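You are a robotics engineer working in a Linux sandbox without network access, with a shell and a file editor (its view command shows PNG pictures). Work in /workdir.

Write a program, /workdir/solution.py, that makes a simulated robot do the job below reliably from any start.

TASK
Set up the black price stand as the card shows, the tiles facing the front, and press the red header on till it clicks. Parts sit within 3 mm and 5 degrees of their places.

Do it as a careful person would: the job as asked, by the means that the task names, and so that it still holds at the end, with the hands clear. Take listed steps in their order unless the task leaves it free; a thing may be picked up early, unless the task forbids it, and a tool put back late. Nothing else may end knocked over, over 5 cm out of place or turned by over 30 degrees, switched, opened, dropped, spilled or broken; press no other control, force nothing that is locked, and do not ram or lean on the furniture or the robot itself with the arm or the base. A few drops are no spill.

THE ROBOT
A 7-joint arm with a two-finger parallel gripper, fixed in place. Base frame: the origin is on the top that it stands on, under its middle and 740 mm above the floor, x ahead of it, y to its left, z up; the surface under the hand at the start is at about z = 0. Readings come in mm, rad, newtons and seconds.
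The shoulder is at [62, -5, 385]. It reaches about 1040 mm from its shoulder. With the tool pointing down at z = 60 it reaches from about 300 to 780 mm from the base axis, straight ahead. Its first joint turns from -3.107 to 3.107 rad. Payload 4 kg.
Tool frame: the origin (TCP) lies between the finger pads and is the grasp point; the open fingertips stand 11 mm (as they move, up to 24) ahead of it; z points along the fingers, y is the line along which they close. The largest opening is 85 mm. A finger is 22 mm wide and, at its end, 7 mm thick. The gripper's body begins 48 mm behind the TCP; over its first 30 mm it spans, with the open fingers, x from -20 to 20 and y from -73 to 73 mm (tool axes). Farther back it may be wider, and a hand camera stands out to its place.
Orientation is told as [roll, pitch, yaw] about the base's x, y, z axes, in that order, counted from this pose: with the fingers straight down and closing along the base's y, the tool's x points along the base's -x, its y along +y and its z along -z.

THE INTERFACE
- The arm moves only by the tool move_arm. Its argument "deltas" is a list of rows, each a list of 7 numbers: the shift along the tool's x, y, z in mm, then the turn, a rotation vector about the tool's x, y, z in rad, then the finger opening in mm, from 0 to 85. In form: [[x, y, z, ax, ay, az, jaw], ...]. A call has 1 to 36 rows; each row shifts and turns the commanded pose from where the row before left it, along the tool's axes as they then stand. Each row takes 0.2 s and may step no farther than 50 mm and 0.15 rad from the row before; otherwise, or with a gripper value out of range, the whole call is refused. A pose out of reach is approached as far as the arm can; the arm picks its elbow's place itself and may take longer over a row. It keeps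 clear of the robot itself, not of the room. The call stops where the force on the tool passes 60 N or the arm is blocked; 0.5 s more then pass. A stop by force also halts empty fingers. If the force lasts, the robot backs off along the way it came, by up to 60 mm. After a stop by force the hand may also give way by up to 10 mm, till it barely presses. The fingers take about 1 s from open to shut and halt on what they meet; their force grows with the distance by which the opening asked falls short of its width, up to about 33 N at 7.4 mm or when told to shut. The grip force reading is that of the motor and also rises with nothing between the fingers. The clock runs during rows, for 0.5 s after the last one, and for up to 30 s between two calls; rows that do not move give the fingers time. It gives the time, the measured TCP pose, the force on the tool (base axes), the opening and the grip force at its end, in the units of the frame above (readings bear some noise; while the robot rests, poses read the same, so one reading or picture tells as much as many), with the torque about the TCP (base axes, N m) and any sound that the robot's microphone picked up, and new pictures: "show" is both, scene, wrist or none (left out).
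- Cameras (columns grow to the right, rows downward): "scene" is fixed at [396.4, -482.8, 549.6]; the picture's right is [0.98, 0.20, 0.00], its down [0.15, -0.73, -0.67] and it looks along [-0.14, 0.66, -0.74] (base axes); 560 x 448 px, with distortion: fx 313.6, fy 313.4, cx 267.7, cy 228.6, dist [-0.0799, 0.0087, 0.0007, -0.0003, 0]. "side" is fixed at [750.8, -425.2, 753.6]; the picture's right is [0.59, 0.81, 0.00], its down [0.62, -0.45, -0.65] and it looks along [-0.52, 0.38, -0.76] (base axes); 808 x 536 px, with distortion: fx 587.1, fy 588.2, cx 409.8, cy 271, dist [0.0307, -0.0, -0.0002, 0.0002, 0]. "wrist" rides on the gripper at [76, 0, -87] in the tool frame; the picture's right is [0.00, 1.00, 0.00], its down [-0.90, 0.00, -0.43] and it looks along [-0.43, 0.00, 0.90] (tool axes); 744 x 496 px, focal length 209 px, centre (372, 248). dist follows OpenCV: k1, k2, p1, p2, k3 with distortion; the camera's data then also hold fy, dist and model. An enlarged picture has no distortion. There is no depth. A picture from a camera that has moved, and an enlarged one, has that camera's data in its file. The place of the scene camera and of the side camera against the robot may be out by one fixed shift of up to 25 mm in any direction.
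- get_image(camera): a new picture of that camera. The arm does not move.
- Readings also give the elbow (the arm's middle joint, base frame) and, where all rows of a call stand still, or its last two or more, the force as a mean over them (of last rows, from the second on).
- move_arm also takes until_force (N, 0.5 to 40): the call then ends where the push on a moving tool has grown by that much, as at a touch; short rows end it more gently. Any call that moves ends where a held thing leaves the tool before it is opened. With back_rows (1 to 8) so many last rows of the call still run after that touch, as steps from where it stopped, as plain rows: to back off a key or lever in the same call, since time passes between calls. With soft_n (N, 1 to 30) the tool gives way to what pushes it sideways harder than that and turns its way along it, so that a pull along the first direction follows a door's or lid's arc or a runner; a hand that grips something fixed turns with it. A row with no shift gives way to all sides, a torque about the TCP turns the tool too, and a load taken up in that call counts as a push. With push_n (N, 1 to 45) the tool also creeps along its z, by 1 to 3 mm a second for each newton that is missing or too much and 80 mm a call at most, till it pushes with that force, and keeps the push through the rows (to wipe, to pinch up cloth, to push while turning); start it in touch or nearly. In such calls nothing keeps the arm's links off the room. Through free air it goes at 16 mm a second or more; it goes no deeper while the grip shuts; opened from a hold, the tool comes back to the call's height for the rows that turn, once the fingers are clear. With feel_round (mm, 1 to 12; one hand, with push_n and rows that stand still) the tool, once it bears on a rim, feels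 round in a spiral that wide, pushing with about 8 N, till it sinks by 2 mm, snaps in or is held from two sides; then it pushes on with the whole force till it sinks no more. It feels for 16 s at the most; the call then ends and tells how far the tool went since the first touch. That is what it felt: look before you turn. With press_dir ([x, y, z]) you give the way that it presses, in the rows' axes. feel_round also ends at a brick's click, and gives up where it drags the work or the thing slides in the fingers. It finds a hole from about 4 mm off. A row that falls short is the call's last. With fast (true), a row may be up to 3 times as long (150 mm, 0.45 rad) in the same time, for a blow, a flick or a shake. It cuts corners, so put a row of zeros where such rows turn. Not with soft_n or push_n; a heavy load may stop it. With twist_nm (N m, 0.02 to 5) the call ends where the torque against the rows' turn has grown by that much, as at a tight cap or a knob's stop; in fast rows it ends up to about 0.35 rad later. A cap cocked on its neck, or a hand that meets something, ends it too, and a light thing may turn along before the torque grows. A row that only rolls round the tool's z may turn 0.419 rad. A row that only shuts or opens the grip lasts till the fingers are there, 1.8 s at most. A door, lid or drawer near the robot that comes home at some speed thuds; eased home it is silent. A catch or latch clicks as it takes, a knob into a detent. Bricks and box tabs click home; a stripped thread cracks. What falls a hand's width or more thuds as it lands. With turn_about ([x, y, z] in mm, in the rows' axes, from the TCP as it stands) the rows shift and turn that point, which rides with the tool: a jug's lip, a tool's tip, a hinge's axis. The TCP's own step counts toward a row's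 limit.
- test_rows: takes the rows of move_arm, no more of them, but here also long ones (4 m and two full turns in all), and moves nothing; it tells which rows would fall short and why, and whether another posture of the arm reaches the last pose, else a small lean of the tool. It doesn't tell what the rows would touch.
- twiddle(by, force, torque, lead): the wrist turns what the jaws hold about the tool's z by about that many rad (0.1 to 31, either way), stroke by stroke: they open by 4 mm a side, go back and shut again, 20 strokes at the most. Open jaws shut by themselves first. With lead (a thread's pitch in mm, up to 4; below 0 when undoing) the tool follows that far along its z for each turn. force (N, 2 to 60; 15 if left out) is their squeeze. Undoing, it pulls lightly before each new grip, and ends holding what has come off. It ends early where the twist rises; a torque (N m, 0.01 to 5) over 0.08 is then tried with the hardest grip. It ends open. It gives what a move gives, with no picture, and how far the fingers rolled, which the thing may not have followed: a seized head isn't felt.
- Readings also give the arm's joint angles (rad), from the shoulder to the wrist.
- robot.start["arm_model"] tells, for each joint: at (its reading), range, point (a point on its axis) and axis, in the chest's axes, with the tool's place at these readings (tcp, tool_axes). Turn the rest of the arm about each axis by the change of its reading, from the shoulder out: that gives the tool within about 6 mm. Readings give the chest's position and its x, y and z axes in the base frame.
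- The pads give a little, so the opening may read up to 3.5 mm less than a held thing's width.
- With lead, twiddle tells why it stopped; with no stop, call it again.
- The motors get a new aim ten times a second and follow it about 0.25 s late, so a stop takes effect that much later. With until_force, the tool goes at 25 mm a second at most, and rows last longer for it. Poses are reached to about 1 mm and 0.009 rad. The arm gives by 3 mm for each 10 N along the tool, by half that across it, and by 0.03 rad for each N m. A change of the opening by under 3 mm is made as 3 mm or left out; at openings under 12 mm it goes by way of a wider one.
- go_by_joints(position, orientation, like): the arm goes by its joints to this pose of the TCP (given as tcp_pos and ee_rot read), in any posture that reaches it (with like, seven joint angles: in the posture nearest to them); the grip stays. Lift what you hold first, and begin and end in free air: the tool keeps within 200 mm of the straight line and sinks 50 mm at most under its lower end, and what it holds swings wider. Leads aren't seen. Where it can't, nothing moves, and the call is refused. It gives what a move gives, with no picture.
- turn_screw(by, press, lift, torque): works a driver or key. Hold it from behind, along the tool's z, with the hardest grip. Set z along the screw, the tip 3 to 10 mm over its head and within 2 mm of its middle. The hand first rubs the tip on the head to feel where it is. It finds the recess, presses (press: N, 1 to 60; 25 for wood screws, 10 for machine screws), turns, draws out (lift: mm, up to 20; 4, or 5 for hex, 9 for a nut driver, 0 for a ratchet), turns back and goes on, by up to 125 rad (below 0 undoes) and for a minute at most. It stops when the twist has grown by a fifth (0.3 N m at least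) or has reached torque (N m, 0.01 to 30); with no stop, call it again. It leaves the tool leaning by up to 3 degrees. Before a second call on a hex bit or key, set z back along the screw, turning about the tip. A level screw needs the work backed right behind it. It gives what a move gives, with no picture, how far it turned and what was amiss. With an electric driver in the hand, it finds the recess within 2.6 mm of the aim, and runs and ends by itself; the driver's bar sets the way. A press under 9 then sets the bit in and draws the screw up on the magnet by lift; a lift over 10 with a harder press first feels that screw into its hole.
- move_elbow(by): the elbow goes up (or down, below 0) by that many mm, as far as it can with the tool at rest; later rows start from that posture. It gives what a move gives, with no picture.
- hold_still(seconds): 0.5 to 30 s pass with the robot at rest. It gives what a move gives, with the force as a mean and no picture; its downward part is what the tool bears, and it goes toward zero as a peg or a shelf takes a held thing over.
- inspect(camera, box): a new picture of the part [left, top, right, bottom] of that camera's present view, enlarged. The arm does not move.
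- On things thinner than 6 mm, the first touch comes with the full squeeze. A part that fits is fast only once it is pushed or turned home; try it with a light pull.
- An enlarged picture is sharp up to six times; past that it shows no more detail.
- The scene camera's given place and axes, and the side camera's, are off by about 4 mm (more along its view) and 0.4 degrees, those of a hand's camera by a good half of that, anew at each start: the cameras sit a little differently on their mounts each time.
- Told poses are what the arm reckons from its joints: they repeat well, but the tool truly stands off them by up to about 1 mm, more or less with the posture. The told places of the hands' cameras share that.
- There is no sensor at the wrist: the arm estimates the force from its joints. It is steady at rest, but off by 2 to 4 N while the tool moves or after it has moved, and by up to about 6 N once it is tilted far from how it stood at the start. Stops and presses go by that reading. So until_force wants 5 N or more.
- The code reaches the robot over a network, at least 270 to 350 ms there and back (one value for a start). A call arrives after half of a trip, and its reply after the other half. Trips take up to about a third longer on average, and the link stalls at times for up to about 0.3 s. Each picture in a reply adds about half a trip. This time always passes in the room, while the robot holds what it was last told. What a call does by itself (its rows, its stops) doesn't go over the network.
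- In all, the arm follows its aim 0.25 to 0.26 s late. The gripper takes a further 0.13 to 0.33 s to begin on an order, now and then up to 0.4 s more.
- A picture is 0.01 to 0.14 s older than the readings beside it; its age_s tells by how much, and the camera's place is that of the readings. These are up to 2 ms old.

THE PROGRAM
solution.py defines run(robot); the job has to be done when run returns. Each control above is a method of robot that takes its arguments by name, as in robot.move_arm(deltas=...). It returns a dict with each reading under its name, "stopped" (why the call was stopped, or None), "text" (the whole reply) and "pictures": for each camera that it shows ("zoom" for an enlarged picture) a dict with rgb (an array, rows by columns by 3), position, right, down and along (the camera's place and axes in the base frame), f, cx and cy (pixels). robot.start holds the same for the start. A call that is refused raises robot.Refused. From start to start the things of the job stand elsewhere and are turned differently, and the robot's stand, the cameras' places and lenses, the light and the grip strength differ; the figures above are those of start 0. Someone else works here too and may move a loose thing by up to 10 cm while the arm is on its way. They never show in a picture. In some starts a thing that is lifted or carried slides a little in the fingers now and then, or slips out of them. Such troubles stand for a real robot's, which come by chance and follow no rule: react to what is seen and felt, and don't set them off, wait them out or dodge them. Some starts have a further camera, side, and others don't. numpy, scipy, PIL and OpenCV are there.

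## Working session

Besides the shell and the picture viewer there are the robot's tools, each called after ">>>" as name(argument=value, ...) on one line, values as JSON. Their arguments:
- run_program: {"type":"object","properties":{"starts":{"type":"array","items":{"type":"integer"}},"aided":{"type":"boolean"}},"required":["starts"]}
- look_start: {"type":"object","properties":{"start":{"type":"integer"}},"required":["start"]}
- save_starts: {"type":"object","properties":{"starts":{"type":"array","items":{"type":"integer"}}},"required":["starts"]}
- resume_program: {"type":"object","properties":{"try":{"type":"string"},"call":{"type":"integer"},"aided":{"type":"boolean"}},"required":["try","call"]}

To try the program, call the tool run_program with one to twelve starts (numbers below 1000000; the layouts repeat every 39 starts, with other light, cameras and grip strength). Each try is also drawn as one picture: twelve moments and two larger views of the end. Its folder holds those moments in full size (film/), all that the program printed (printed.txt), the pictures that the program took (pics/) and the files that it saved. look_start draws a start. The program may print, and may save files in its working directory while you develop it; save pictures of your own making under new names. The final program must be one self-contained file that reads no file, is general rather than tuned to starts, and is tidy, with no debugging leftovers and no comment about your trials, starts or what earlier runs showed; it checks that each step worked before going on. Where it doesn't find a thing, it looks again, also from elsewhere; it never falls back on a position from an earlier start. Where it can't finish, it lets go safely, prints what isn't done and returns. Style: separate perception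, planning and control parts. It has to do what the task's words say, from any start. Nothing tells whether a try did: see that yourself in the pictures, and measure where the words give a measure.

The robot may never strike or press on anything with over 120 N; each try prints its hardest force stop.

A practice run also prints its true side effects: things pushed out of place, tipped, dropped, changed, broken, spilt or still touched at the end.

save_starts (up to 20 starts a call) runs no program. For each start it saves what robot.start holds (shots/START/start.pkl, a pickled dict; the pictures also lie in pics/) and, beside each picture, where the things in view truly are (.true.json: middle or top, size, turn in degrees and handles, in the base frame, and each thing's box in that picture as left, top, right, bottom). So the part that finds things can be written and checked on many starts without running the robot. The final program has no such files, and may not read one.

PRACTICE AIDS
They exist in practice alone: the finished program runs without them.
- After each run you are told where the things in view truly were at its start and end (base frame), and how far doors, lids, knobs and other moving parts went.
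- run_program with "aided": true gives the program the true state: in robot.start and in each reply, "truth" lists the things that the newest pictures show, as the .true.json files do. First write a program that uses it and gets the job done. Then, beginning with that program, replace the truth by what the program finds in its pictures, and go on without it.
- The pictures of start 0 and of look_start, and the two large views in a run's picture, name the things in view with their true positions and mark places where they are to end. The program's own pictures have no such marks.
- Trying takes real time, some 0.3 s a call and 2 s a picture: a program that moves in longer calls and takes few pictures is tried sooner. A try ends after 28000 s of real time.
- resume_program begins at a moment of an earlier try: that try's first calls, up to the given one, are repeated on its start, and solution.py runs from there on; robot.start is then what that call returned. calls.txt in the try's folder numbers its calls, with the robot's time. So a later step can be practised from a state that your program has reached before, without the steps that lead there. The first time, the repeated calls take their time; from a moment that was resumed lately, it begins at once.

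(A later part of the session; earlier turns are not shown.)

```bash
cd /workdir && sed -n 1,420p solution.py
```

```text
"""Set up the price stand as the card shows and press the red header on.

The program has five parts: geometry (frames, boxes, the things' shapes), perception (finding,
measuring and reading things in pictures), planning (postures, routes, viewpoints, grasps),
control (the arm's calls) and the job itself. Lengths are in mm, angles in rad, and a pose is a
4 x 4 matrix in the robot's base frame.
"""
import itertools
from contextlib import suppress
from dataclasses import dataclass, field

import cv2
import numpy as np
from scipy.spatial.transform import Rotation

# ======================================================================================
# Geometry
# ======================================================================================

X, Y, Z = np.eye(3)
inverse = np.linalg.inv
POINTING_DOWN = np.diag([-1.0, 1.0, -1.0, 1.0])
SIGNS = np.array(list(itertools.product((-1.0, 1.0), repeat=3)))


class Trouble(Exception):
    """A step that did not work."""


class Refusal(Trouble):
    """A call that the robot did not take."""


def frame(origin=(0, 0, 0), turn=(0, 0, 0)):
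    pose = np.eye(4)
    pose[:3, :3] = Rotation.from_rotvec(turn).as_matrix()
    pose[:3, 3] = origin
    return pose


def frame_of_axes(origin, x, y, z):
    pose = np.eye(4)
    pose[:3] = np.column_stack([x, y, z, origin])
    return pose


def level(x, y, yaw, z=0.0):
    return frame((x, y, z), yaw * Z)


def raised(pose, height):
    return frame(height * Z) @ pose


def carry(pose, points):
    return points @ pose[:3, :3].T + pose[:3, 3]


def unit(vectors):
    return vectors / np.maximum(np.linalg.norm(vectors, axis=-1, keepdims=True), 1e-9)


def apart(a, b):
    """The distance and the angle between two poses."""
    turn = Rotation.from_matrix(a[:3, :3].T @ b[:3, :3])
    return np.linalg.norm(a[:3, 3] - b[:3, 3]), turn.magnitude()


def ramp(value, zero, one):
    return np.clip((value - zero) / (one - zero), 0.0, 1.0)


HALF_TURN = frame(turn=np.pi * Z)


class Boxes:
    """A set of oriented boxes, for collisions and for lines of sight."""

    def __init__(self, frames=(), halves=()):
        self.frames = np.reshape(frames, (-1, 4, 4))
        self.halves = np.reshape(halves, (-1, 3))

    @classmethod
    def spanning(cls, *spans):
        """Boxes along the axes, each given as (x0, x1, y0, y1, z0, z1)."""
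        spans = np.reshape(spans, (-1, 3, 2)).astype(float)
        return cls([frame(span.mean(1)) for span in spans], np.ptp(spans, axis=2) / 2)

    @classmethod
    def bar(cls, start, end, across, half_across, half_thick):
        """A bar from start to end whose width lies along the direction `across`."""
        start, end = np.asarray(start, float), np.asarray(end, float)
        z = unit(end - start)
        x = unit(across - z * (across @ z))
        pose = frame_of_axes((start + end) / 2, x, np.cross(z, x), z)
        return cls([pose], [half_across, half_thick, np.linalg.norm(end - start) / 2 + half_thick])

    def __add__(self, other):
        return Boxes(np.concatenate([self.frames, other.frames]),
                     np.concatenate([self.halves, other.halves]))

    def at(self, pose):
        return Boxes(pose @ self.frames, self.halves)

    def grown(self, by):
        return Boxes(self.frames, self.halves + by)

    def corners(self):
        return np.concatenate([carry(f, SIGNS * h) for f, h in zip(self.frames, self.halves)])

    def contain(self, points):
        inside = np.zeros(points.shape[:-1], bool)
        for back, half in zip(inverse(self.frames), self.halves):
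            inside |= (np.abs(carry(back, points)) < half).all(-1)
        return inside

    def hide(self, points, eyes):
        """Whether a box lies between each point and its eye."""
        hidden = np.zeros(np.broadcast_shapes(points.shape, np.shape(eyes))[:-1], bool)
        for back, half in zip(inverse(self.frames), self.halves):
            start = carry(back, points)
            way = carry(back, eyes) - start
            way = np.where(np.abs(way) < 1e-6, 1e-6, way)
            one, two = (-half - start) / way, (half - start) / way
            enter, leave = np.minimum(one, two).max(-1), np.maximum(one, two).min(-1)
            hidden |= np.maximum(enter, 0) < np.minimum(leave, 1)
        return hidden

    def clearance(self, frames, halves, most=40.0):
        """For each row of `frames` (rows, boxes, 4, 4), a lower bound of its gap to these boxes."""
        rows, count = frames.shape[:2]
        gaps = np.full(rows, most)
        frames, halves = frames.reshape(-1, 4, 4), np.tile(halves, (rows, 1))
        radii = np.linalg.norm(halves, axis=1)
        for back, half in zip(inverse(self.frames), self.halves):
            centres = carry(back, frames[:, :3, 3])
            near = np.flatnonzero((np.abs(centres) - half).max(1) - radii < most)
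            axes = (back[:3, :3] @ frames[near, :3, :3]).transpose(0, 2, 1)
            own = np.broadcast_to(np.eye(3), axes.shape)
            crossed = np.cross(axes[:, :, None], own[:, None]).reshape(-1, 9, 3)
            ways = unit(np.concatenate([own, axes, crossed], axis=1))
            spread = np.abs(ways @ axes.transpose(0, 2, 1)) @ halves[near, :, None]
            gap = np.abs(ways @ centres[near, :, None]) - spread
            gap = gap[..., 0] - np.abs(ways) @ half
            gap[np.linalg.norm(ways, axis=2) < 0.5] = -np.inf
            np.minimum.at(gaps, near // count, gap.max(1))
        return gaps


def box_edges(boxes):
    """Each edge as (start, end, normal of one face, normal of the other)."""
    edges = []
    for pose, half in zip(boxes.frames, boxes.halves):
        axes = pose[:3, :3].T
        for k, i, j in itertools.product(range(3), (-1, 1), (-1, 1)):
            a, b = (k + 1) % 3, (k + 2) % 3
            middle = pose[:3, 3] + i * half[a] * axes[a] + j * half[b] * axes[b]
            reach = half[k] * axes[k]
            edges.append((middle - reach, middle + reach, i * axes[a], j * axes[b]))
    return edges


def drawn_edges(plane, x0, x1, y0, y1):
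    """The sides of a rectangle in the x-y plane of the pose `plane`."""
    ring = carry(plane, np.array([(x0, y0, 0), (x1, y0, 0), (x1, y1, 0), (x0, y1, 0)], float))
    return [(ring[i - 1], ring[i], plane[:3, 2], plane[:3, 2]) for i in range(4)]


@dataclass(eq=False)
class Shape:
    """A thing's solid boxes, and its edges as short pieces of five points, each with the normals
    of its two faces and the width of its bevel."""
    solids: Boxes
    pieces: np.ndarray
    faces: np.ndarray
    bevels: np.ndarray

    @classmethod
    def of(cls, solids, edges=None, piece=12.0, bevel=0.0):
        """The shape of these solids, with their own edges or with the given ones."""
        pieces, faces = [], []
        for start, end, one, two in box_edges(solids) if edges is None else edges:
            length = np.linalg.norm(end - start)
            count = max(2, round(length / piece))
            steps = np.linspace(1.5, length - 1.5, 5 * count)[:, None]
            pieces += list((start + steps * unit(end - start)).reshape(count, 5, 3))
            faces += [(one, two)] * count
        return cls(solids, np.array(pieces), np.array(faces), np.full(len(pieces), bevel))

    def with_parts(self, parts):
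        """This shape and others, given as (shape, pose), as one."""
        parts = [(self, np.eye(4)), *parts]
        return Shape(sum((shape.solids.at(pose) for shape, pose in parts), Boxes()),
                     np.concatenate([carry(pose, shape.pieces) for shape, pose in parts]),
                     np.concatenate([shape.faces @ pose[:3, :3].T for shape, pose in parts]),
                     np.concatenate([shape.bevels for shape, _ in parts]))


# Every thing has its length along x and shows its front towards -y. Tiles and the header have
# their origin in their middle; the stand, the holders and the card have it under their middle.

TILE = Shape.of(Boxes.spanning((-20, 20, -7, 7, -30, 30)), piece=8.0, bevel=0.8)
TILE_FACE = frame((0, -7, 4), np.pi / 2 * X)
TILE_TOP = frame(30 * Z)

HEADER = Shape.of(Boxes.spanning((-114, 114, -11, 11, -18, 18)), bevel=1.0)
HEADER_UNDERSIDE = frame(-18 * Z, np.pi * X)

STAND_TOP, POST_X, PEG_TOP = 28.0, 104.0, 84.0
SLOTS = [frame((x, 0, 43)) for x in (-69, -23, 23, 69)]
HEADER_SEAT = frame(92 * Z)
STAND_FRONT = frame((0, -37.5, 14), np.pi / 2 * X)
STAND_BODY = Boxes.spanning((-120, 120, -37.5, 37.5, 0, STAND_TOP),
                            (-112, -96, -10, 10, STAND_TOP, 74), (96, 112, -10, 10, STAND_TOP, 74))
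STAND_PEGS = Boxes.spanning((-108, -100, -4, 4, 74, PEG_TOP), (100, 108, -4, 4, 74, PEG_TOP))
STAND = Shape.of(STAND_BODY + STAND_PEGS, box_edges(STAND_BODY) + [
    edge for slot in SLOTS
    for edge in drawn_edges(frame((slot[0, 3], 0, STAND_TOP)), -21.8, 21.8, -8.8, 8.8)[1::2]])

HOLDER_TOP = 18.0
HOLDER = Shape.of(Boxes.spanning((-70, 70, -62.5, 62.5, 0, HOLDER_TOP)))
POCKETS = [frame((x, y, 39)) for x in (-36, 36) for y in (-40, 40)]

CARD_FACE = frame(-92 * Y, np.radians(62) * X)
CARD_SHEET, CARD_TITLE = (-213, 213, 0, 305), (-213, 213, 262, 305)
CARD_BANNER, CARD_PLINTH = (-159.5, 159.5, 163, 205.5), (-171, 171, 37, 75.5)
CARD_POSTS = [(-157.5, -138.5, 75.5, 163), (138.5, 157.5, 75.5, 163)]
CARD_CELLS = [CARD_FACE @ frame((x, 117.6, 0)) for x in (-99.7, -33.2, 33.2, 99.7)]
CARD = Shape.of(Boxes.spanning(CARD_SHEET + (-4, 0)).at(CARD_FACE)
                + Boxes.spanning((-170, 170, 0, 97, 0, 170), (-213, 213, -80, 97, 0, 5)),
                [edge for area in (CARD_SHEET, CARD_TITLE, CARD_BANNER, CARD_PLINTH, *CARD_POSTS)
                 for edge in drawn_edges(CARD_FACE, *area)], piece=20.0)

TABLE = Boxes.spanning((-2000, 2000, -2000, 2000, -100, 0))
ROBOT_BASE = Boxes.spanning((-95, 118, -130, 215, 64, 100), (-95, 100, -75, 150, 0, 64),
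                            (14, 106, -50, 50, 100, 430), (-92, -28, 138, 202, 100, 1200))
SHOULDER, MAST = np.array([60.0, 0.0, 385.0]), np.array([-60.0, 170.0])


def fingertip(opening):
    """How far the fingertips stand ahead of the TCP; the fingers swing on links of 57 mm."""
    return np.sqrt(57.4 ** 2 - (opening / 2 - 5.5) ** 2) - 32.9


def pad_boxes(opening):
    """The end of one finger, in the tool's frame."""
    gap, tip = opening / 2, fingertip(opening)
    return Boxes.spanning((-11, 11, gap, gap + 7, tip - 38, tip),
                          (-8, 8, gap + 7, gap + 14, tip - 45, tip - 3))


def hand_boxes(opening):
    """The hand in the tool's frame: fingers, their links, palm, wrist and camera."""
    gap, tip = opening / 2, fingertip(opening)
    crank = (0, 57 + opening / 17, -64 - opening / 4)
    finger = (pad_boxes(opening) + Boxes.spanning((-15, 15, gap + 1, gap + 24, tip - 54, tip - 38))
              + Boxes.bar((0, gap + 25.7, tip - 51), crank, X, 14, 7)
              + Boxes.bar((0, gap + 7.7, tip - 44.5), (0, 13.2, -77.5), X, 19.5, 6))
    return finger + finger.at(HALF_TURN) + Boxes.spanning(
        (-20, 20, -22, 22, -66, -48), (-20, 20, -62, 62, -95, -64), (-38, 38, -38, 38, -140, -88),
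        (-57, -37, -15, 15, -122, -86), (-45, 45, -45, 45, -350, -140), (40, 90, -52, 52, -175, -135))


HAND_CAMERA = Boxes.spanning((38, 102, -15, 15, -128, -84))


@dataclass(eq=False)
class Thing:
    """A thing of the job: where it is, what carries it and which signs it shows."""
    name: str
    shape: Shape
    pose: np.ndarray
    carrier: "Thing" = None
    glyphs: list = field(default_factory=list)
    is_found: bool = False
    is_read: bool = False

    @property
    def boxes(self):
        return self.shape.solids.at(self.pose)

    @property
    def place(self):
        return self.pose[:3, 3]

    def lose(self):
        """Its place no longer counts as known."""
        self.carrier, self.is_found = None, False


def boxes_of(things):
    return sum((thing.boxes for thing in things), Boxes())


def lowest(shape, pose):
    return shape.solids.at(pose).corners()[:, 2].min()


# ======================================================================================
# Perception
# ======================================================================================

def sample(image, pixels):
    """The image at pixel positions (rows, columns, 2)."""
    maps = np.clip(pixels - 0.5, -1e4, 1e4).astype(np.float32)
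    return cv2.remap(image, maps, None, cv2.INTER_LINEAR, borderMode=cv2.BORDER_REPLICATE)


def camera_pose(picture):
    return frame_of_axes(*(picture[key] for key in ("position", "right", "down", "along")))


class Lens:
    """The wrist camera: its field of view, its told mount and the mount as calibrated."""

    def __init__(self, picture, tool):
        self.f, self.centre = picture["f"], np.array([picture["cx"], picture["cy"]])
        self.size = np.array(picture["rgb"].shape[1::-1])
        self.told = inverse(tool) @ camera_pose(picture)
        self.correct(np.zeros(6))

    def correct(self, twist):
        self.twist, self.mount = twist, self.told @ frame(twist[:3], twist[3:])

    def pixels(self, in_tool):
        local = carry(inverse(self.mount), in_tool)
        return self.centre + self.f * local[..., :2] / np.maximum(local[..., 2:], 1e-3)

    def shows(self, in_tool, hand, border=12):
        pixels = self.pixels(in_tool)
        inside = ((pixels > border) & (pixels < self.size - border)).all(-1)
        return inside & ~hand.hide(in_tool, self.mount[:3, 3])


class View:
    """A picture of the wrist camera, whole or enlarged. `hand` is what rides with the tool."""

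    def __init__(self, picture, lens, hand):
        self.rgb = picture["rgb"].astype(np.float32)
        self.tones = np.sqrt(cv2.GaussianBlur(self.rgb, (0, 0), 0.6))
        self.f, self.centre = picture["f"], np.array([picture["cx"], picture["cy"]])
        self.size = np.array(self.rgb.shape[1::-1])
        self.lens, self.tool = lens, camera_pose(picture) @ inverse(lens.told)
        self.hand = hand.at(self.tool)

    @property
    def camera(self):
        return self.tool @ self.lens.mount

    @property
    def eye(self):
        return self.camera[:3, 3]

    def local(self, points):
        local = carry(inverse(self.camera), points)
        local[..., 2] = np.maximum(local[..., 2], 1e-3)
        return local

    def pixels(self, points):
        local = self.local(points)
        return self.centre + self.f * local[..., :2] / local[..., 2:]

    def rays(self, pixels):
        local = np.concatenate([(pixels - self.centre) / self.f, np.ones_like(pixels[..., :1])], axis=-1)
        return local @ self.camera[:3, :3].T

    def shows(self, points, blockers, hand_margin=2.0):
        pixels = self.pixels(points)
        inside = ((pixels > 2) & (pixels < self.size - 2)).all(-1)
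        return inside & ~(blockers + self.hand.grown(hand_margin)).hide(points, self.eye)

    def flatten(self, plane, half_x, half_y, step=0.25):
        """The picture of a rectangle in the x-y plane of `plane`, as seen squarely."""
        xs, ys = np.meshgrid(np.arange(-half_x, half_x, step), np.arange(half_y, -half_y, -step))
        return sample(self.rgb, self.pixels(carry(plane, np.dstack([xs, ys, 0 * xs]))))

    def sharpness(self, plane, half_x, half_y, blockers):
        """Pixels per mm, the worse way, with which such a rectangle is seen; 0 if it is not."""
        grid = itertools.product(np.linspace(-half_x, half_x, 5), (-half_y, 0, half_y), [1.0])
        if not self.shows(carry(plane, np.array(list(grid))), blockers).all():
            return 0.0
        middle = plane[:3, 3]
        facing = unit(self.eye - middle) @ plane[:3, 2]
        return max(facing, 0.0) * self.f / np.linalg.norm(self.eye - middle)


# ---- Coarse search: colours and outlines, laid out on level planes -------------------

def colour_maps(view, blockers):
    """How red, wooden, dark and plain each pixel is, and whether it shows the table's things."""
    width, height = view.size
    rays = view.rays(np.dstack(np.meshgrid(np.arange(2, width, 4), np.arange(2, height, 4))))
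    ground = view.eye + rays * (view.eye[2] / np.maximum(-rays[..., 2:], 0.05))
    free = ~(blockers + view.hand.grown(2)).hide(ground, view.eye)
    coarse = view.rgb[2::4, 2::4][free | (free.sum() < 50)]
    low, high = np.percentile(coarse.sum(1), [45, 85])
    white = np.median(coarse[(coarse.sum(1) >= low) & (coarse.sum(1) <= high)], axis=0)
    r, g, b = np.moveaxis((view.rgb + 6) / (white + 6), 2, 0)
    redness, yellowness = (r - g) / r, (g - b) / r
    warmth = yellowness / np.maximum(redness, 0.05)
    red = ramp(redness, 0.14, 0.3) * ramp(warmth, 0.3, 0.15)
    wood = ramp(redness, 0.08, 0.16) * ramp(redness, 0.6, 0.5) * ramp(warmth, 0.1, 0.3)
    dark = ramp(np.maximum(r, g), 0.85, 0.5) * ramp(redness, 0.2, 0.1)
    plain = 1 - np.maximum.reduce([red, wood, dark])
    free = cv2.erode(cv2.resize(free.astype(np.float32), (width, height)), np.ones((3, 3)))
    return np.dstack([red, wood, dark, plain]).astype(np.float32) * 2 - 1, free


RED, WOOD, DARK, PLAIN, SIDE_X, SIDE_Y = range(6)


def patch(kind, weight, xs, ys, plane):
    """Probes (x, y, z, kind, weight) on a grid in the x-y plane of `plane`."""
    points = carry(plane, np.array(list(itertools.product(xs, ys, [0.0]))))
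    return [(*point, kind, weight / len(points)) for point in points]


def top_probes(half_x, half_y, z, kind, margin, rows=(-0.65, 0.65)):
    """A level top of one colour: its inside, its outline and the other colour round it."""
    plane, xs, ys = frame(z * Z), np.linspace(-half_x, half_x, 10), np.linspace(-half_y, half_y, 4)
```

View /workdir/runs/035_start185/film.png

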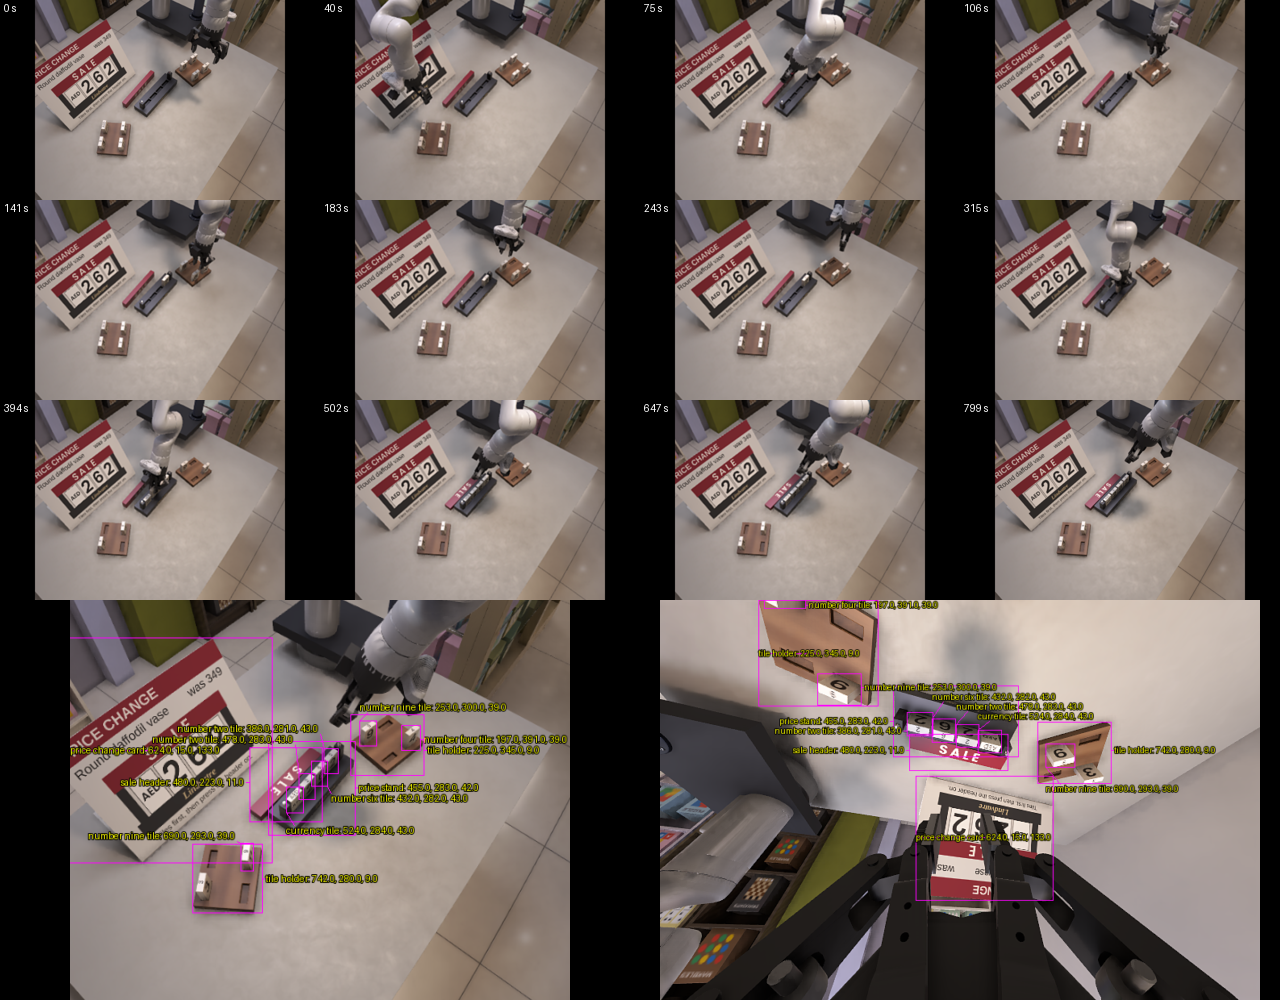

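```bash
cd /workdir && cp solution.py old/solution_035.py && cp -r src old/src_v6 && wc -l src/* && cat src/3_*.py
```

```text
  296 src/1_geometry.py
  712 src/2_perception.py
  391 src/3_planning.py
   72 src/4_control.py
  383 src/5_job.py
 1854 total


# ======================================================================================
# Planning
# ======================================================================================

JAW_MARGIN = 16.0
BACK_OFF = frame(-75 * Z)
CARRY_HEIGHT = 105.0
REGRIP_COST, DEAD_END_COST = 6.0, 60.0
SAME_SIGN = 0.76


def lift_for(shape, pose):
    """How far a thing is lifted from this pose so that it clears the low things on the table."""
    return max(CARRY_HEIGHT - lowest(shape, pose), 35.0)


class Kinematics:
    """The arm's postures, worked out for many poses at a time."""

    SWIVELS = (0.0, 0.7, -0.7)
    WRIST = 310.0

    def __init__(self, start):
        model = start["arm_model"]
        chest = frame_of_axes(start["chest position"], *start["chest axes"])
        self.zero = np.array(model["at"])
        self.low, self.high = np.array(model["range"]).T
        self.points = carry(chest, np.array(model["point"]))[..., None]
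        self.axes = unit(np.array(model["axis"]) @ chest[:3, :3].T)
        self.tool = chest @ frame_of_axes(model["tcp"], *model["tool_axes"])
        self.tool[:3, :3] = Rotation.from_matrix(self.tool[:3, :3]).as_matrix()

    def forward(self, joints):
        """The tool's poses, its Jacobians (shifts count in wrist lengths) and the joints' places."""
        turns = (joints - self.zero)[..., None] * self.axes
        turns = Rotation.from_rotvec(turns.reshape(-1, 3)).as_matrix().reshape(-1, 7, 3, 3)
        links = np.tile(np.eye(4), (len(joints), 7, 1, 1))
        links[..., :3, :3], links[..., :3, 3:] = turns, self.points - turns @ self.points
        links = np.stack(list(itertools.accumulate(links.swapaxes(0, 1), np.matmul)), axis=1)
        tools = links[:, -1] @ self.tool
        axes = (links[..., :3, :3] @ self.axes[..., None])[..., 0]
        points = (links[..., :3, :3] @ self.points + links[..., :3, 3:])[..., 0]
        shifts = np.cross(axes, tools[:, None, :3, 3] - points) / self.WRIST
        return tools, np.concatenate([shifts, axes], axis=2).swapaxes(1, 2), points

    def poses(self, joints):
        return self.forward(np.atleast_2d(joints))[0]

    def solve(self, poses, joints, rounds=12, keep_swivel=False):
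        """Postures near the given ones, and whether they reach the poses."""
        for _ in range(rounds):
            tools, slopes, _ = self.forward(joints)
            turns = Rotation.from_matrix(poses[:, :3, :3] @ tools[:, :3, :3].swapaxes(1, 2))
            miss = np.hstack([(poses - tools)[:, :3, 3] / self.WRIST, turns.as_rotvec()])
            slopes[:, :, 2] *= not keep_swivel
            damped = slopes @ slopes.swapaxes(1, 2) + 1e-3 * np.eye(6)
            step = (slopes.swapaxes(1, 2) @ np.linalg.solve(damped, miss[..., None]))[..., 0]
            step /= np.maximum(np.abs(step).max(1, keepdims=True) / 0.6, 1)
            joints = np.clip(joints + step, self.low + 0.04, self.high - 0.04)
        return joints, np.linalg.norm(miss, axis=1) < 3e-3

    def seeds(self, poses, swivels):
        """Rough elbow-up postures."""
        wrists = poses[:, :3, 3] - self.WRIST * poses[:, :3, 2] - SHOULDER
        joints = np.tile([0.0, 0.6, 0.0, 1.6, 0.0, 0.9, 0.0], (len(poses), 1))
        joints[:, 0], joints[:, 2] = np.arctan2(wrists[:, 1], wrists[:, 0]) + 0.7 * swivels, swivels
        left = self.poses(joints)[:, :3, :3].swapaxes(1, 2) @ poses[:, :3, :3]
        roll = joints[:, 6] - np.arctan2(left[:, 1, 0] - left[:, 0, 1], left[:, 0, 0] + left[:, 1, 1])
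        joints[:, 6] = (roll + np.pi) % (2 * np.pi) - np.pi
        return joints

    def strain(self, joints):
        """How near a posture is to the joints' limits, to a stretched arm or to the robot's mast."""
        room = np.minimum(joints - self.low, self.high - joints)
        places = self.forward(joints)[2][:, 2:, :2]
        off_mast = np.linalg.norm(np.linspace(places[:, :-1], places[:, 1:], 4) - MAST, axis=-1).min((0, 2))
        return (2 * ramp(room, 0.35, 0.04).sum(1) + 3 * ramp(joints[:, 3], 0.8, 0.3)
                + 8 * ramp(off_mast, 175, 100))

    def chains(self, steps):
        """For poses (steps, rows, 4, 4) to be passed in turn: each row's cost and its postures."""
        count = steps.shape[1]
        steps = np.tile(steps, (1, len(self.SWIVELS), 1, 1))
        swivels = np.repeat(self.SWIVELS, count)
        joints = self.solve(steps[0], self.seeds(steps[0], swivels), keep_swivel=True)[0]
        costs, chain = np.abs(swivels), []
        for poses in steps:
            before = joints
            joints, reached = self.solve(poses, joints, 6)
            smooth = np.abs(joints - before).max(1) < 0.9
            costs = costs + np.where(reached & smooth, self.strain(joints) / len(steps), np.inf)
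            chain.append(joints)
        best = costs.reshape(-1, count).argmin(0) * count + np.arange(count)
        return costs[best], np.array(chain)[:, best]


@dataclass
class Grips:
    """Ways to hold a box-shaped thing between the pads, as tool poses in the thing's frame.
    Grips of one kind differ only in where the pads lie on it."""
    poses: np.ndarray
    widths: np.ndarray
    kinds: np.ndarray
    costs: np.ndarray

    @classmethod
    def only(cls, pose, width):
        return cls(pose[None], np.array([width]), np.zeros(1, int), np.zeros(1))

    def subset(self, rows):
        return Grips(self.poses[rows], self.widths[rows], self.kinds[rows], self.costs[rows])

    @classmethod
    def of(cls, shape, lens):
        """All grips of a shape. Those cost less that hold it well and leave it in the camera's sight."""
        half, corners = shape.solids.halves[0], shape.solids.corners()
        pad = np.array(list(itertools.product(np.arange(-10, 11, 4), [0], np.arange(-37, 0, 3))))
        found = []
        kinds = itertools.product(np.flatnonzero(half < 32), np.radians(np.arange(0, 360, 15)), (1, -1))
        for kind, (axis, angle, side) in enumerate(kinds):
            width, y = 2 * half[axis], side * np.eye(3)[axis]
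            z = np.roll([0, np.cos(angle), np.sin(angle)], axis)
            tip = fingertip(width)
            spots = [{0.0, *np.clip([room, -room], -30, 30), *np.clip([room, -room], -85, 85)}
                     for room in np.maximum(half - 15, 0) * (1 - np.abs(y))]
            for anchor, depth in itertools.product(itertools.product(*spots), (13, 8, 3, -2)):
                pose = frame_of_axes(anchor + (depth - tip) * z, np.cross(y, z), y, z)
                area = 12 * (np.abs(carry(pose, pad + tip * Z)) < half).all(1).sum()
                lever = np.linalg.norm(anchor)
                if area >= 120:
                    cost = 3 * ramp(area, 560, 120) + lever / 100 + 4 * ramp(lever, 35, 85) + width / 30
                    found.append((pose, width, kind, cost))
        grips = cls(*map(np.array, zip(*found)))
        for width in set(grips.widths):
            rows = grips.widths == width
            back = inverse(grips.poses[rows])
            in_tool = corners @ back[:, :3, :3].swapaxes(1, 2) + back[:, None, :3, 3]
            grips.costs[rows] += 2 * (lens.shows(in_tool, hand_boxes(width), 35).sum(1) < 2)
        eyes = (grips.poses @ lens.mount)[:, :3, 3]
        grips.costs += 4 * ramp(np.linalg.norm(np.maximum(np.abs(eyes) - half, 0), axis=1), 65, 35)
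        return grips


@dataclass
class Move:
    """One pick and place: the grip, where the thing is to go, and the postures over both ends."""
    grip: np.ndarray
    width: float
    goal: np.ndarray
    before_pick: np.ndarray
    before_place: np.ndarray


class Planner:
    """Works out routes, viewpoints and moves. It does not move the arm."""

    def __init__(self, start, lens):
        self.kinematics, self.lens = Kinematics(start), lens
        self.grips = {shape: Grips.of(shape, lens) for shape in (TILE, HEADER)}
        self.failed_poses = []

    @staticmethod
    def obstacles(things):
        return sum((thing.boxes.grown(8 * (thing.shape is CARD)) for thing in things),
                   TABLE.at(frame(-Z)) + ROBOT_BASE.grown(3))

    @staticmethod
    def gaps(tools, carried, obstacles):
        return obstacles.clearance(tools[:, None] @ carried.frames, carried.halves)

    def chains(self, steps):
        """As the kinematics' chains, with a cost for poses like those at which the arm has failed."""
        costs, postures = self.kinematics.chains(steps)
        for pose in self.failed_poses:
            near = np.linalg.norm(steps[..., :3, 3] - pose[:3, 3], axis=-1) < 60
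            alike = np.linalg.norm(steps[..., :3, :3] - pose[:3, :3], axis=(-1, -2)) < 0.45
            costs = costs + 4 * (near & alike).any(0)
        return costs, postures

    # ---- Routes ----------------------------------------------------------------------

    def hops(self, start, end):
        """Postures from start to end, so close that the tool stays near each straight line."""
        places = self.kinematics.poses(np.linspace(start, end, 9))[:, :3, 3]
        bulge = np.linalg.norm(places - np.linspace(places[0], places[-1], 9), axis=1).max()
        if bulge < 120 and places[:, 2].min() > places[::8, 2].min() - 25:
            return [end]
        middle = (start + end) / 2
        return self.hops(start, middle) + self.hops(middle, end)

    def route(self, start, end, carried, obstacles):
        """The postures by which the hand, with what it carries, gets from start to end."""
        ends = np.array([start, end])
        tools = self.kinematics.poses(ends)
        end_gaps, ways = self.gaps(tools, carried, obstacles), [[start, end]]
        for height, back in itertools.product((180, 230, 300, 380, 460, 540), (0, 100)):
            away = tools @ frame(-back * Z)
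            away[:, 2, 3] = np.maximum(away[:, 2, 3], height)
            one, two = self.kinematics.solve(away, ends)[0]
            ways += [[start, one, end], [start, two, end], [start, one, two, end]]
        best, most_room = None, -12.0
        for way in ways:
            path = self.kinematics.poses(np.concatenate(
                [np.linspace(a, b, 8 + int(16 * np.abs(a - b).max())) for a, b in zip(way, way[1:])]))
            gone = np.linalg.norm(path[:, None, :3, 3] - tools[:, :3, 3], axis=2)
            gaps = self.gaps(path, carried, obstacles)
            room = (gaps - np.minimum((end_gaps - 3 + 0.1 * gone).min(1), 25)).min()
            if room > most_room and gaps.min() > min(end_gaps.min() - 1, 8):
                best, most_room = way, room
            if most_room > 0:
                break
        if best is None:
            raise Trouble("no free way for the arm")
        return [hop for a, b in zip(best, best[1:]) if np.abs(a - b).max() > 0.01 for hop in self.hops(a, b)]

    # ---- Viewpoints ------------------------------------------------------------------

    def overview(self, azimuth, joints):
        """Postures high over the table from which the camera looks all round."""
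        azimuth = np.clip(azimuth, -2.2, 1.2)
        spot = SHOULDER[:2] + 380 * np.array([np.cos(azimuth), np.sin(azimuth)])
        yaws = azimuth + np.pi + np.array([-2.1, 0, 2.1])
        poses = np.array([level(*spot, yaw, 420) @ POINTING_DOWN for yaw in yaws])
        postures = self.kinematics.chains(poses[None])[1][0]
        return min(postures, postures[::-1], key=lambda order: abs(order[0, 6] - joints[6]))

    def viewpoint(self, points, side, joints, hand, things):
        """A posture from which the camera sees the points well, from about the direction `side` + up."""
        middle = points.mean(0)
        poses = []
        for bearing, reach, height, (askew, lean) in itertools.product(
                np.arctan2(side[1], side[0]) + np.radians([0, 25, -25, 50, -50, 90, -90]), (100, 170, 240),
                (190, 260, 340), ((0, 0), (0.7, 0), (-0.7, 0), (1.4, 0), (-1.4, 0), (0, 0.4))):
            pose = level(0, 0, bearing + askew + np.pi, height) @ POINTING_DOWN @ frame(turn=-lean * Y)
            eye = middle[:2] + reach * np.array([np.cos(bearing), np.sin(bearing)])
            pose[:2, 3] = eye - (pose @ self.lens.mount)[:2, 3]
            poses.append(pose)
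        poses = np.array(poses)
        poses = poses[self.gaps(poses, hand + HAND_CAMERA, self.obstacles(things)) > 35]
        if len(poses) == 0:
            raise Trouble("no place to look from")
        eyes, back = (poses @ self.lens.mount)[:, :3, 3], inverse(poses)
        blockers = ROBOT_BASE + boxes_of(thing for thing in things if thing.shape is CARD)
        seen = self.lens.shows(points @ back[:, :3, :3].swapaxes(1, 2) + back[:, None, :3, 3], hand.grown(4))
        seen &= ~blockers.hide(points, eyes[:, None])
        wanted = unit(side + Z)
        costs, (postures,) = self.chains(poses[None])
        costs += 3 * ramp(self.gaps(poses, hand + HAND_CAMERA, ROBOT_BASE.grown(60)), 30, 0)
        costs += (8 * (1 - seen.mean(1)) + 8 * (1 - unit(eyes - middle) @ wanted)
                  + np.linalg.norm(eyes - middle, axis=1) / 250 + 0.1 * np.abs(postures - joints).max(1))
        if not np.isfinite(costs.min()):
            raise Trouble("no place to look from")
        return postures[costs.argmin()]

    # ---- Picking and placing ---------------------------------------------------------

    @staticmethod
    def stations(shape, pose, grips):
        """The tool backed off from the grip, at the grip, and lifted with the thing."""
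        tools = pose @ grips
        return np.array([tools @ BACK_OFF, tools, raised(tools, lift_for(shape, pose))])

    def crowding(self, shape, pose, grips, width, obstacles):
        """How tight it is for the hand at the thing, open and shut, on its way in and on its way up."""
        hand = hand_boxes(width + JAW_MARGIN) + HAND_CAMERA
        backed, tools, lifted = self.stations(shape, pose, grips)
        gaps = self.gaps(tools, hand, shape.solids.at(pose))
        hand += pad_boxes(width) + pad_boxes(width).at(HALF_TURN)
        gaps = np.minimum(gaps, self.gaps(tools, hand, obstacles))
        for end, share in itertools.product((backed, lifted), (0.25, 0.55, 1.0)):
            free = gaps > 2.5
            if free.any():
                on_the_way = (tools + share * (end - tools))[free]
                gaps[free] = np.minimum(gaps[free], self.gaps(on_the_way, hand, obstacles))
        return np.where(gaps > 2.5, 3 * ramp(gaps, 8, 2.5), np.inf)

    def suitability(self, shape, pose, grips, obstacles):
        """What each grip costs with the thing at this pose: by its lean, by want of room and by the
        arm's strain."""
        tools = pose @ grips.poses
        lean = np.arccos(np.clip(-tools[:, 2, 2], -1, 1))
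        low_camera = ramp(tools[:, 2, :3] @ self.lens.mount[:3, 3], 75, 25)
        costs = np.where(lean < 1.1, lean + 3 * lean ** 3 + low_camera, np.inf)
        for width in set(grips.widths[np.isfinite(costs)]):
            rows = np.isfinite(costs) & (grips.widths == width)
            costs[rows] += self.crowding(shape, pose, grips.poses[rows], width, obstacles)
        rows = np.argsort(costs + grips.costs)[:np.isfinite(costs).sum()]
        if len(rows):
            _, best_of_kind, kinds = np.unique(grips.kinds[rows], return_index=True, return_inverse=True)
            costs[rows] += self.chains(self.stations(shape, pose, grips.poses[rows[best_of_kind]]))[0][kinds]
        return costs

    @staticmethod
    def free_spots(things, count=3):
        """Roomy spots of the table, between the robot and the things that stand on it."""
        outline = np.concatenate([boxes_of(things).corners()[:, :2], [(150, -100), (150, 100)]])
        hull = cv2.convexHull(outline.astype(np.float32))
        spots = np.array([(x, y, 0) for x in range(-200, 800, 30) for y in range(-700, 700, 30)
                          if cv2.pointPolygonTest(hull, (x, y), True) > 20])
        post = Boxes.spanning((0, 0, 0, 0, 0, 250))
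        room = (boxes_of(things) + ROBOT_BASE).clearance(
            np.array([frame(spot) for spot in spots])[:, None] @ post.frames, post.halves, 140.0)
        reach = np.linalg.norm((spots - SHOULDER)[:, :2], axis=1)
        costs = np.where(room > 35, np.abs(reach - 440) / 3 + np.abs(spots[:, 1]) / 20 - room, np.inf)
        chosen = []
        while len(chosen) < count and np.isfinite(costs.min()):
            chosen.append(spots[costs.argmin()])
            costs[np.linalg.norm(spots - chosen[-1], axis=1) < 100] = np.inf
        return chosen

    def destinations(self, shape, goals, others):
        """Ever more poses at which to put a thing down: the goals, then rests at one spot of the table after
        another. With them comes what it costs to get from each to a goal, in as many grips as that takes."""
        grips, obstacles = self.grips[shape], self.obstacles(others)
        poses, table = list(goals), []
        yield poses, np.zeros(len(poses))
        for spot in self.free_spots(others):
            rests = resting_poses(shape, spot)
            poses = poses + list(rests[self.gaps(rests, shape.solids, ROBOT_BASE + boxes_of(others)) > 20])
            table += [self.suitability(shape, pose, grips, obstacles) for pose in poses[len(table):]]
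            is_goal = np.arange(len(poses)) < len(goals)
            putting, to_go = table * np.where(is_goal, 2, 1)[:, None], np.where(is_goal, 0, DEAD_END_COST)
            for _ in range(3):
                onward = grips.costs + (putting + to_go[:, None]).min(0)
                to_go = np.minimum(to_go, REGRIP_COST + (table + onward).min(1))
            yield poses, to_go

    def next_move(self, thing, goals, others, held_in=None):
        """A move to one of the goals, or else to a rest on the table from which the thing can be taken in a
        better grip. `held_in` is the grip in which it is held already."""
        shape, obstacles = thing.shape, self.obstacles(others)
        grips = held_in or self.grips[shape]
        taking = 0.0 if held_in else grips.costs + self.suitability(shape, thing.pose, grips, obstacles)
        rows = np.flatnonzero(np.isfinite(taking + grips.costs))
        grips, taking, putting = grips.subset(rows), np.take(taking, rows), []
        limits = REGRIP_COST + 4, 26, 34, np.inf
        for good_enough, (poses, to_go) in zip(limits, self.destinations(shape, goals, others)):
            putting += [self.suitability(shape, pose, grips, obstacles) * (2 if k < len(goals) else 1)
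                        for k, pose in enumerate(poses) if k >= len(putting)]
            totals = taking + np.reshape(putting, (len(poses), len(rows))) + to_go[:, None]
            if totals.min(initial=np.inf) < good_enough:
                break
        for choice in np.argsort(totals, axis=None)[:min(np.isfinite(totals).sum(), 30)]:
            goal, row = poses[choice // len(rows)], choice % len(rows)
            ends = (goal,) if held_in else (thing.pose, goal)
            stations = np.hstack([self.stations(shape, end, grips.poses[[row]]) for end in ends])
            strains, postures = self.chains(stations)
            if np.isfinite(strains).all():
                return Move(grips.poses[row], grips.widths[row], goal, postures[0, 0], postures[2, -1])
        raise Trouble(f"no way to {'set down' if held_in else 'take hold of'} the {thing.name}")

    def assignment(self, tiles, signs, stand, things):
        """For each sign a tile that shows it, as {tile: [its slot]}, the nearest to the robot first.
        None if a sign is on no tile."""
        grips, costs = self.grips[TILE], np.full((len(signs), len(tiles)), np.inf)
        for (i, sign), (j, tile) in itertools.product(enumerate(signs), enumerate(tiles)):
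            alike = likeness(sign, tile.glyphs) if tile.glyphs else 0
            if alike > SAME_SIGN:
                obstacles = self.obstacles(thing for thing in things if thing is not tile)
                moves = grips.costs + sum(self.suitability(TILE, pose, grips, obstacles)
                                          for pose in (tile.pose, stand.pose @ SLOTS[i]))
                costs[i, j] = min(moves.min(), 20) + 20 * (1 - alike)
        choices = min(itertools.permutations(range(len(tiles)), len(signs)),
                      key=lambda choice: costs[range(len(signs)), choice].sum())
        if not np.isfinite(costs[range(len(signs)), choices].sum()):
            return None
        chosen = [(tiles[choice], [slot]) for choice, slot in zip(choices, SLOTS)]
        return dict(sorted(chosen, key=lambda entry: np.linalg.norm((entry[0].place - SHOULDER)[:2])))

    def pressing(self, header, things):
        """A posture with the shut fingertips a little above the middle of the header."""
        leans = [0 * X] + [angle * axis for angle in (0.25, -0.25, 0.5, -0.5) for axis in (X, Y)]
        choices = list(itertools.product(leans, np.arange(4) * np.pi / 2))
        poses = np.array([header.pose @ frame(55 * Z, lean) @ frame(turn=yaw * Z) @ POINTING_DOWN
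                          @ frame(-fingertip(0) * Z) for lean, yaw in choices])
        costs, (postures, _) = self.chains(np.array([poses, raised(poses, -45)]))
        costs += [6 * np.linalg.norm(lean) + abs(np.sin(yaw)) for lean, yaw in choices]
        obstacles = self.obstacles(thing for thing in things if thing is not header)
        costs[self.gaps(raised(poses, -40), hand_boxes(0) + HAND_CAMERA, obstacles) < 10] = np.inf
        if not np.isfinite(costs.min()):
            raise Trouble("no way to press on the header")
        return postures[costs.argmin()]


def resting_poses(shape, spot):
    """A box-shaped thing on each face but its top, at eight yaws."""
    tips = [np.eye(4)] + [frame(turn=np.pi / 2 * axis) for axis in (Y, -Y, X, -X)]
    yaws = np.arange(8) * np.pi / 4
    return np.array([level(*spot[:2], yaw, -lowest(shape, tip)) @ tip for tip in tips for yaw in yaws])
```

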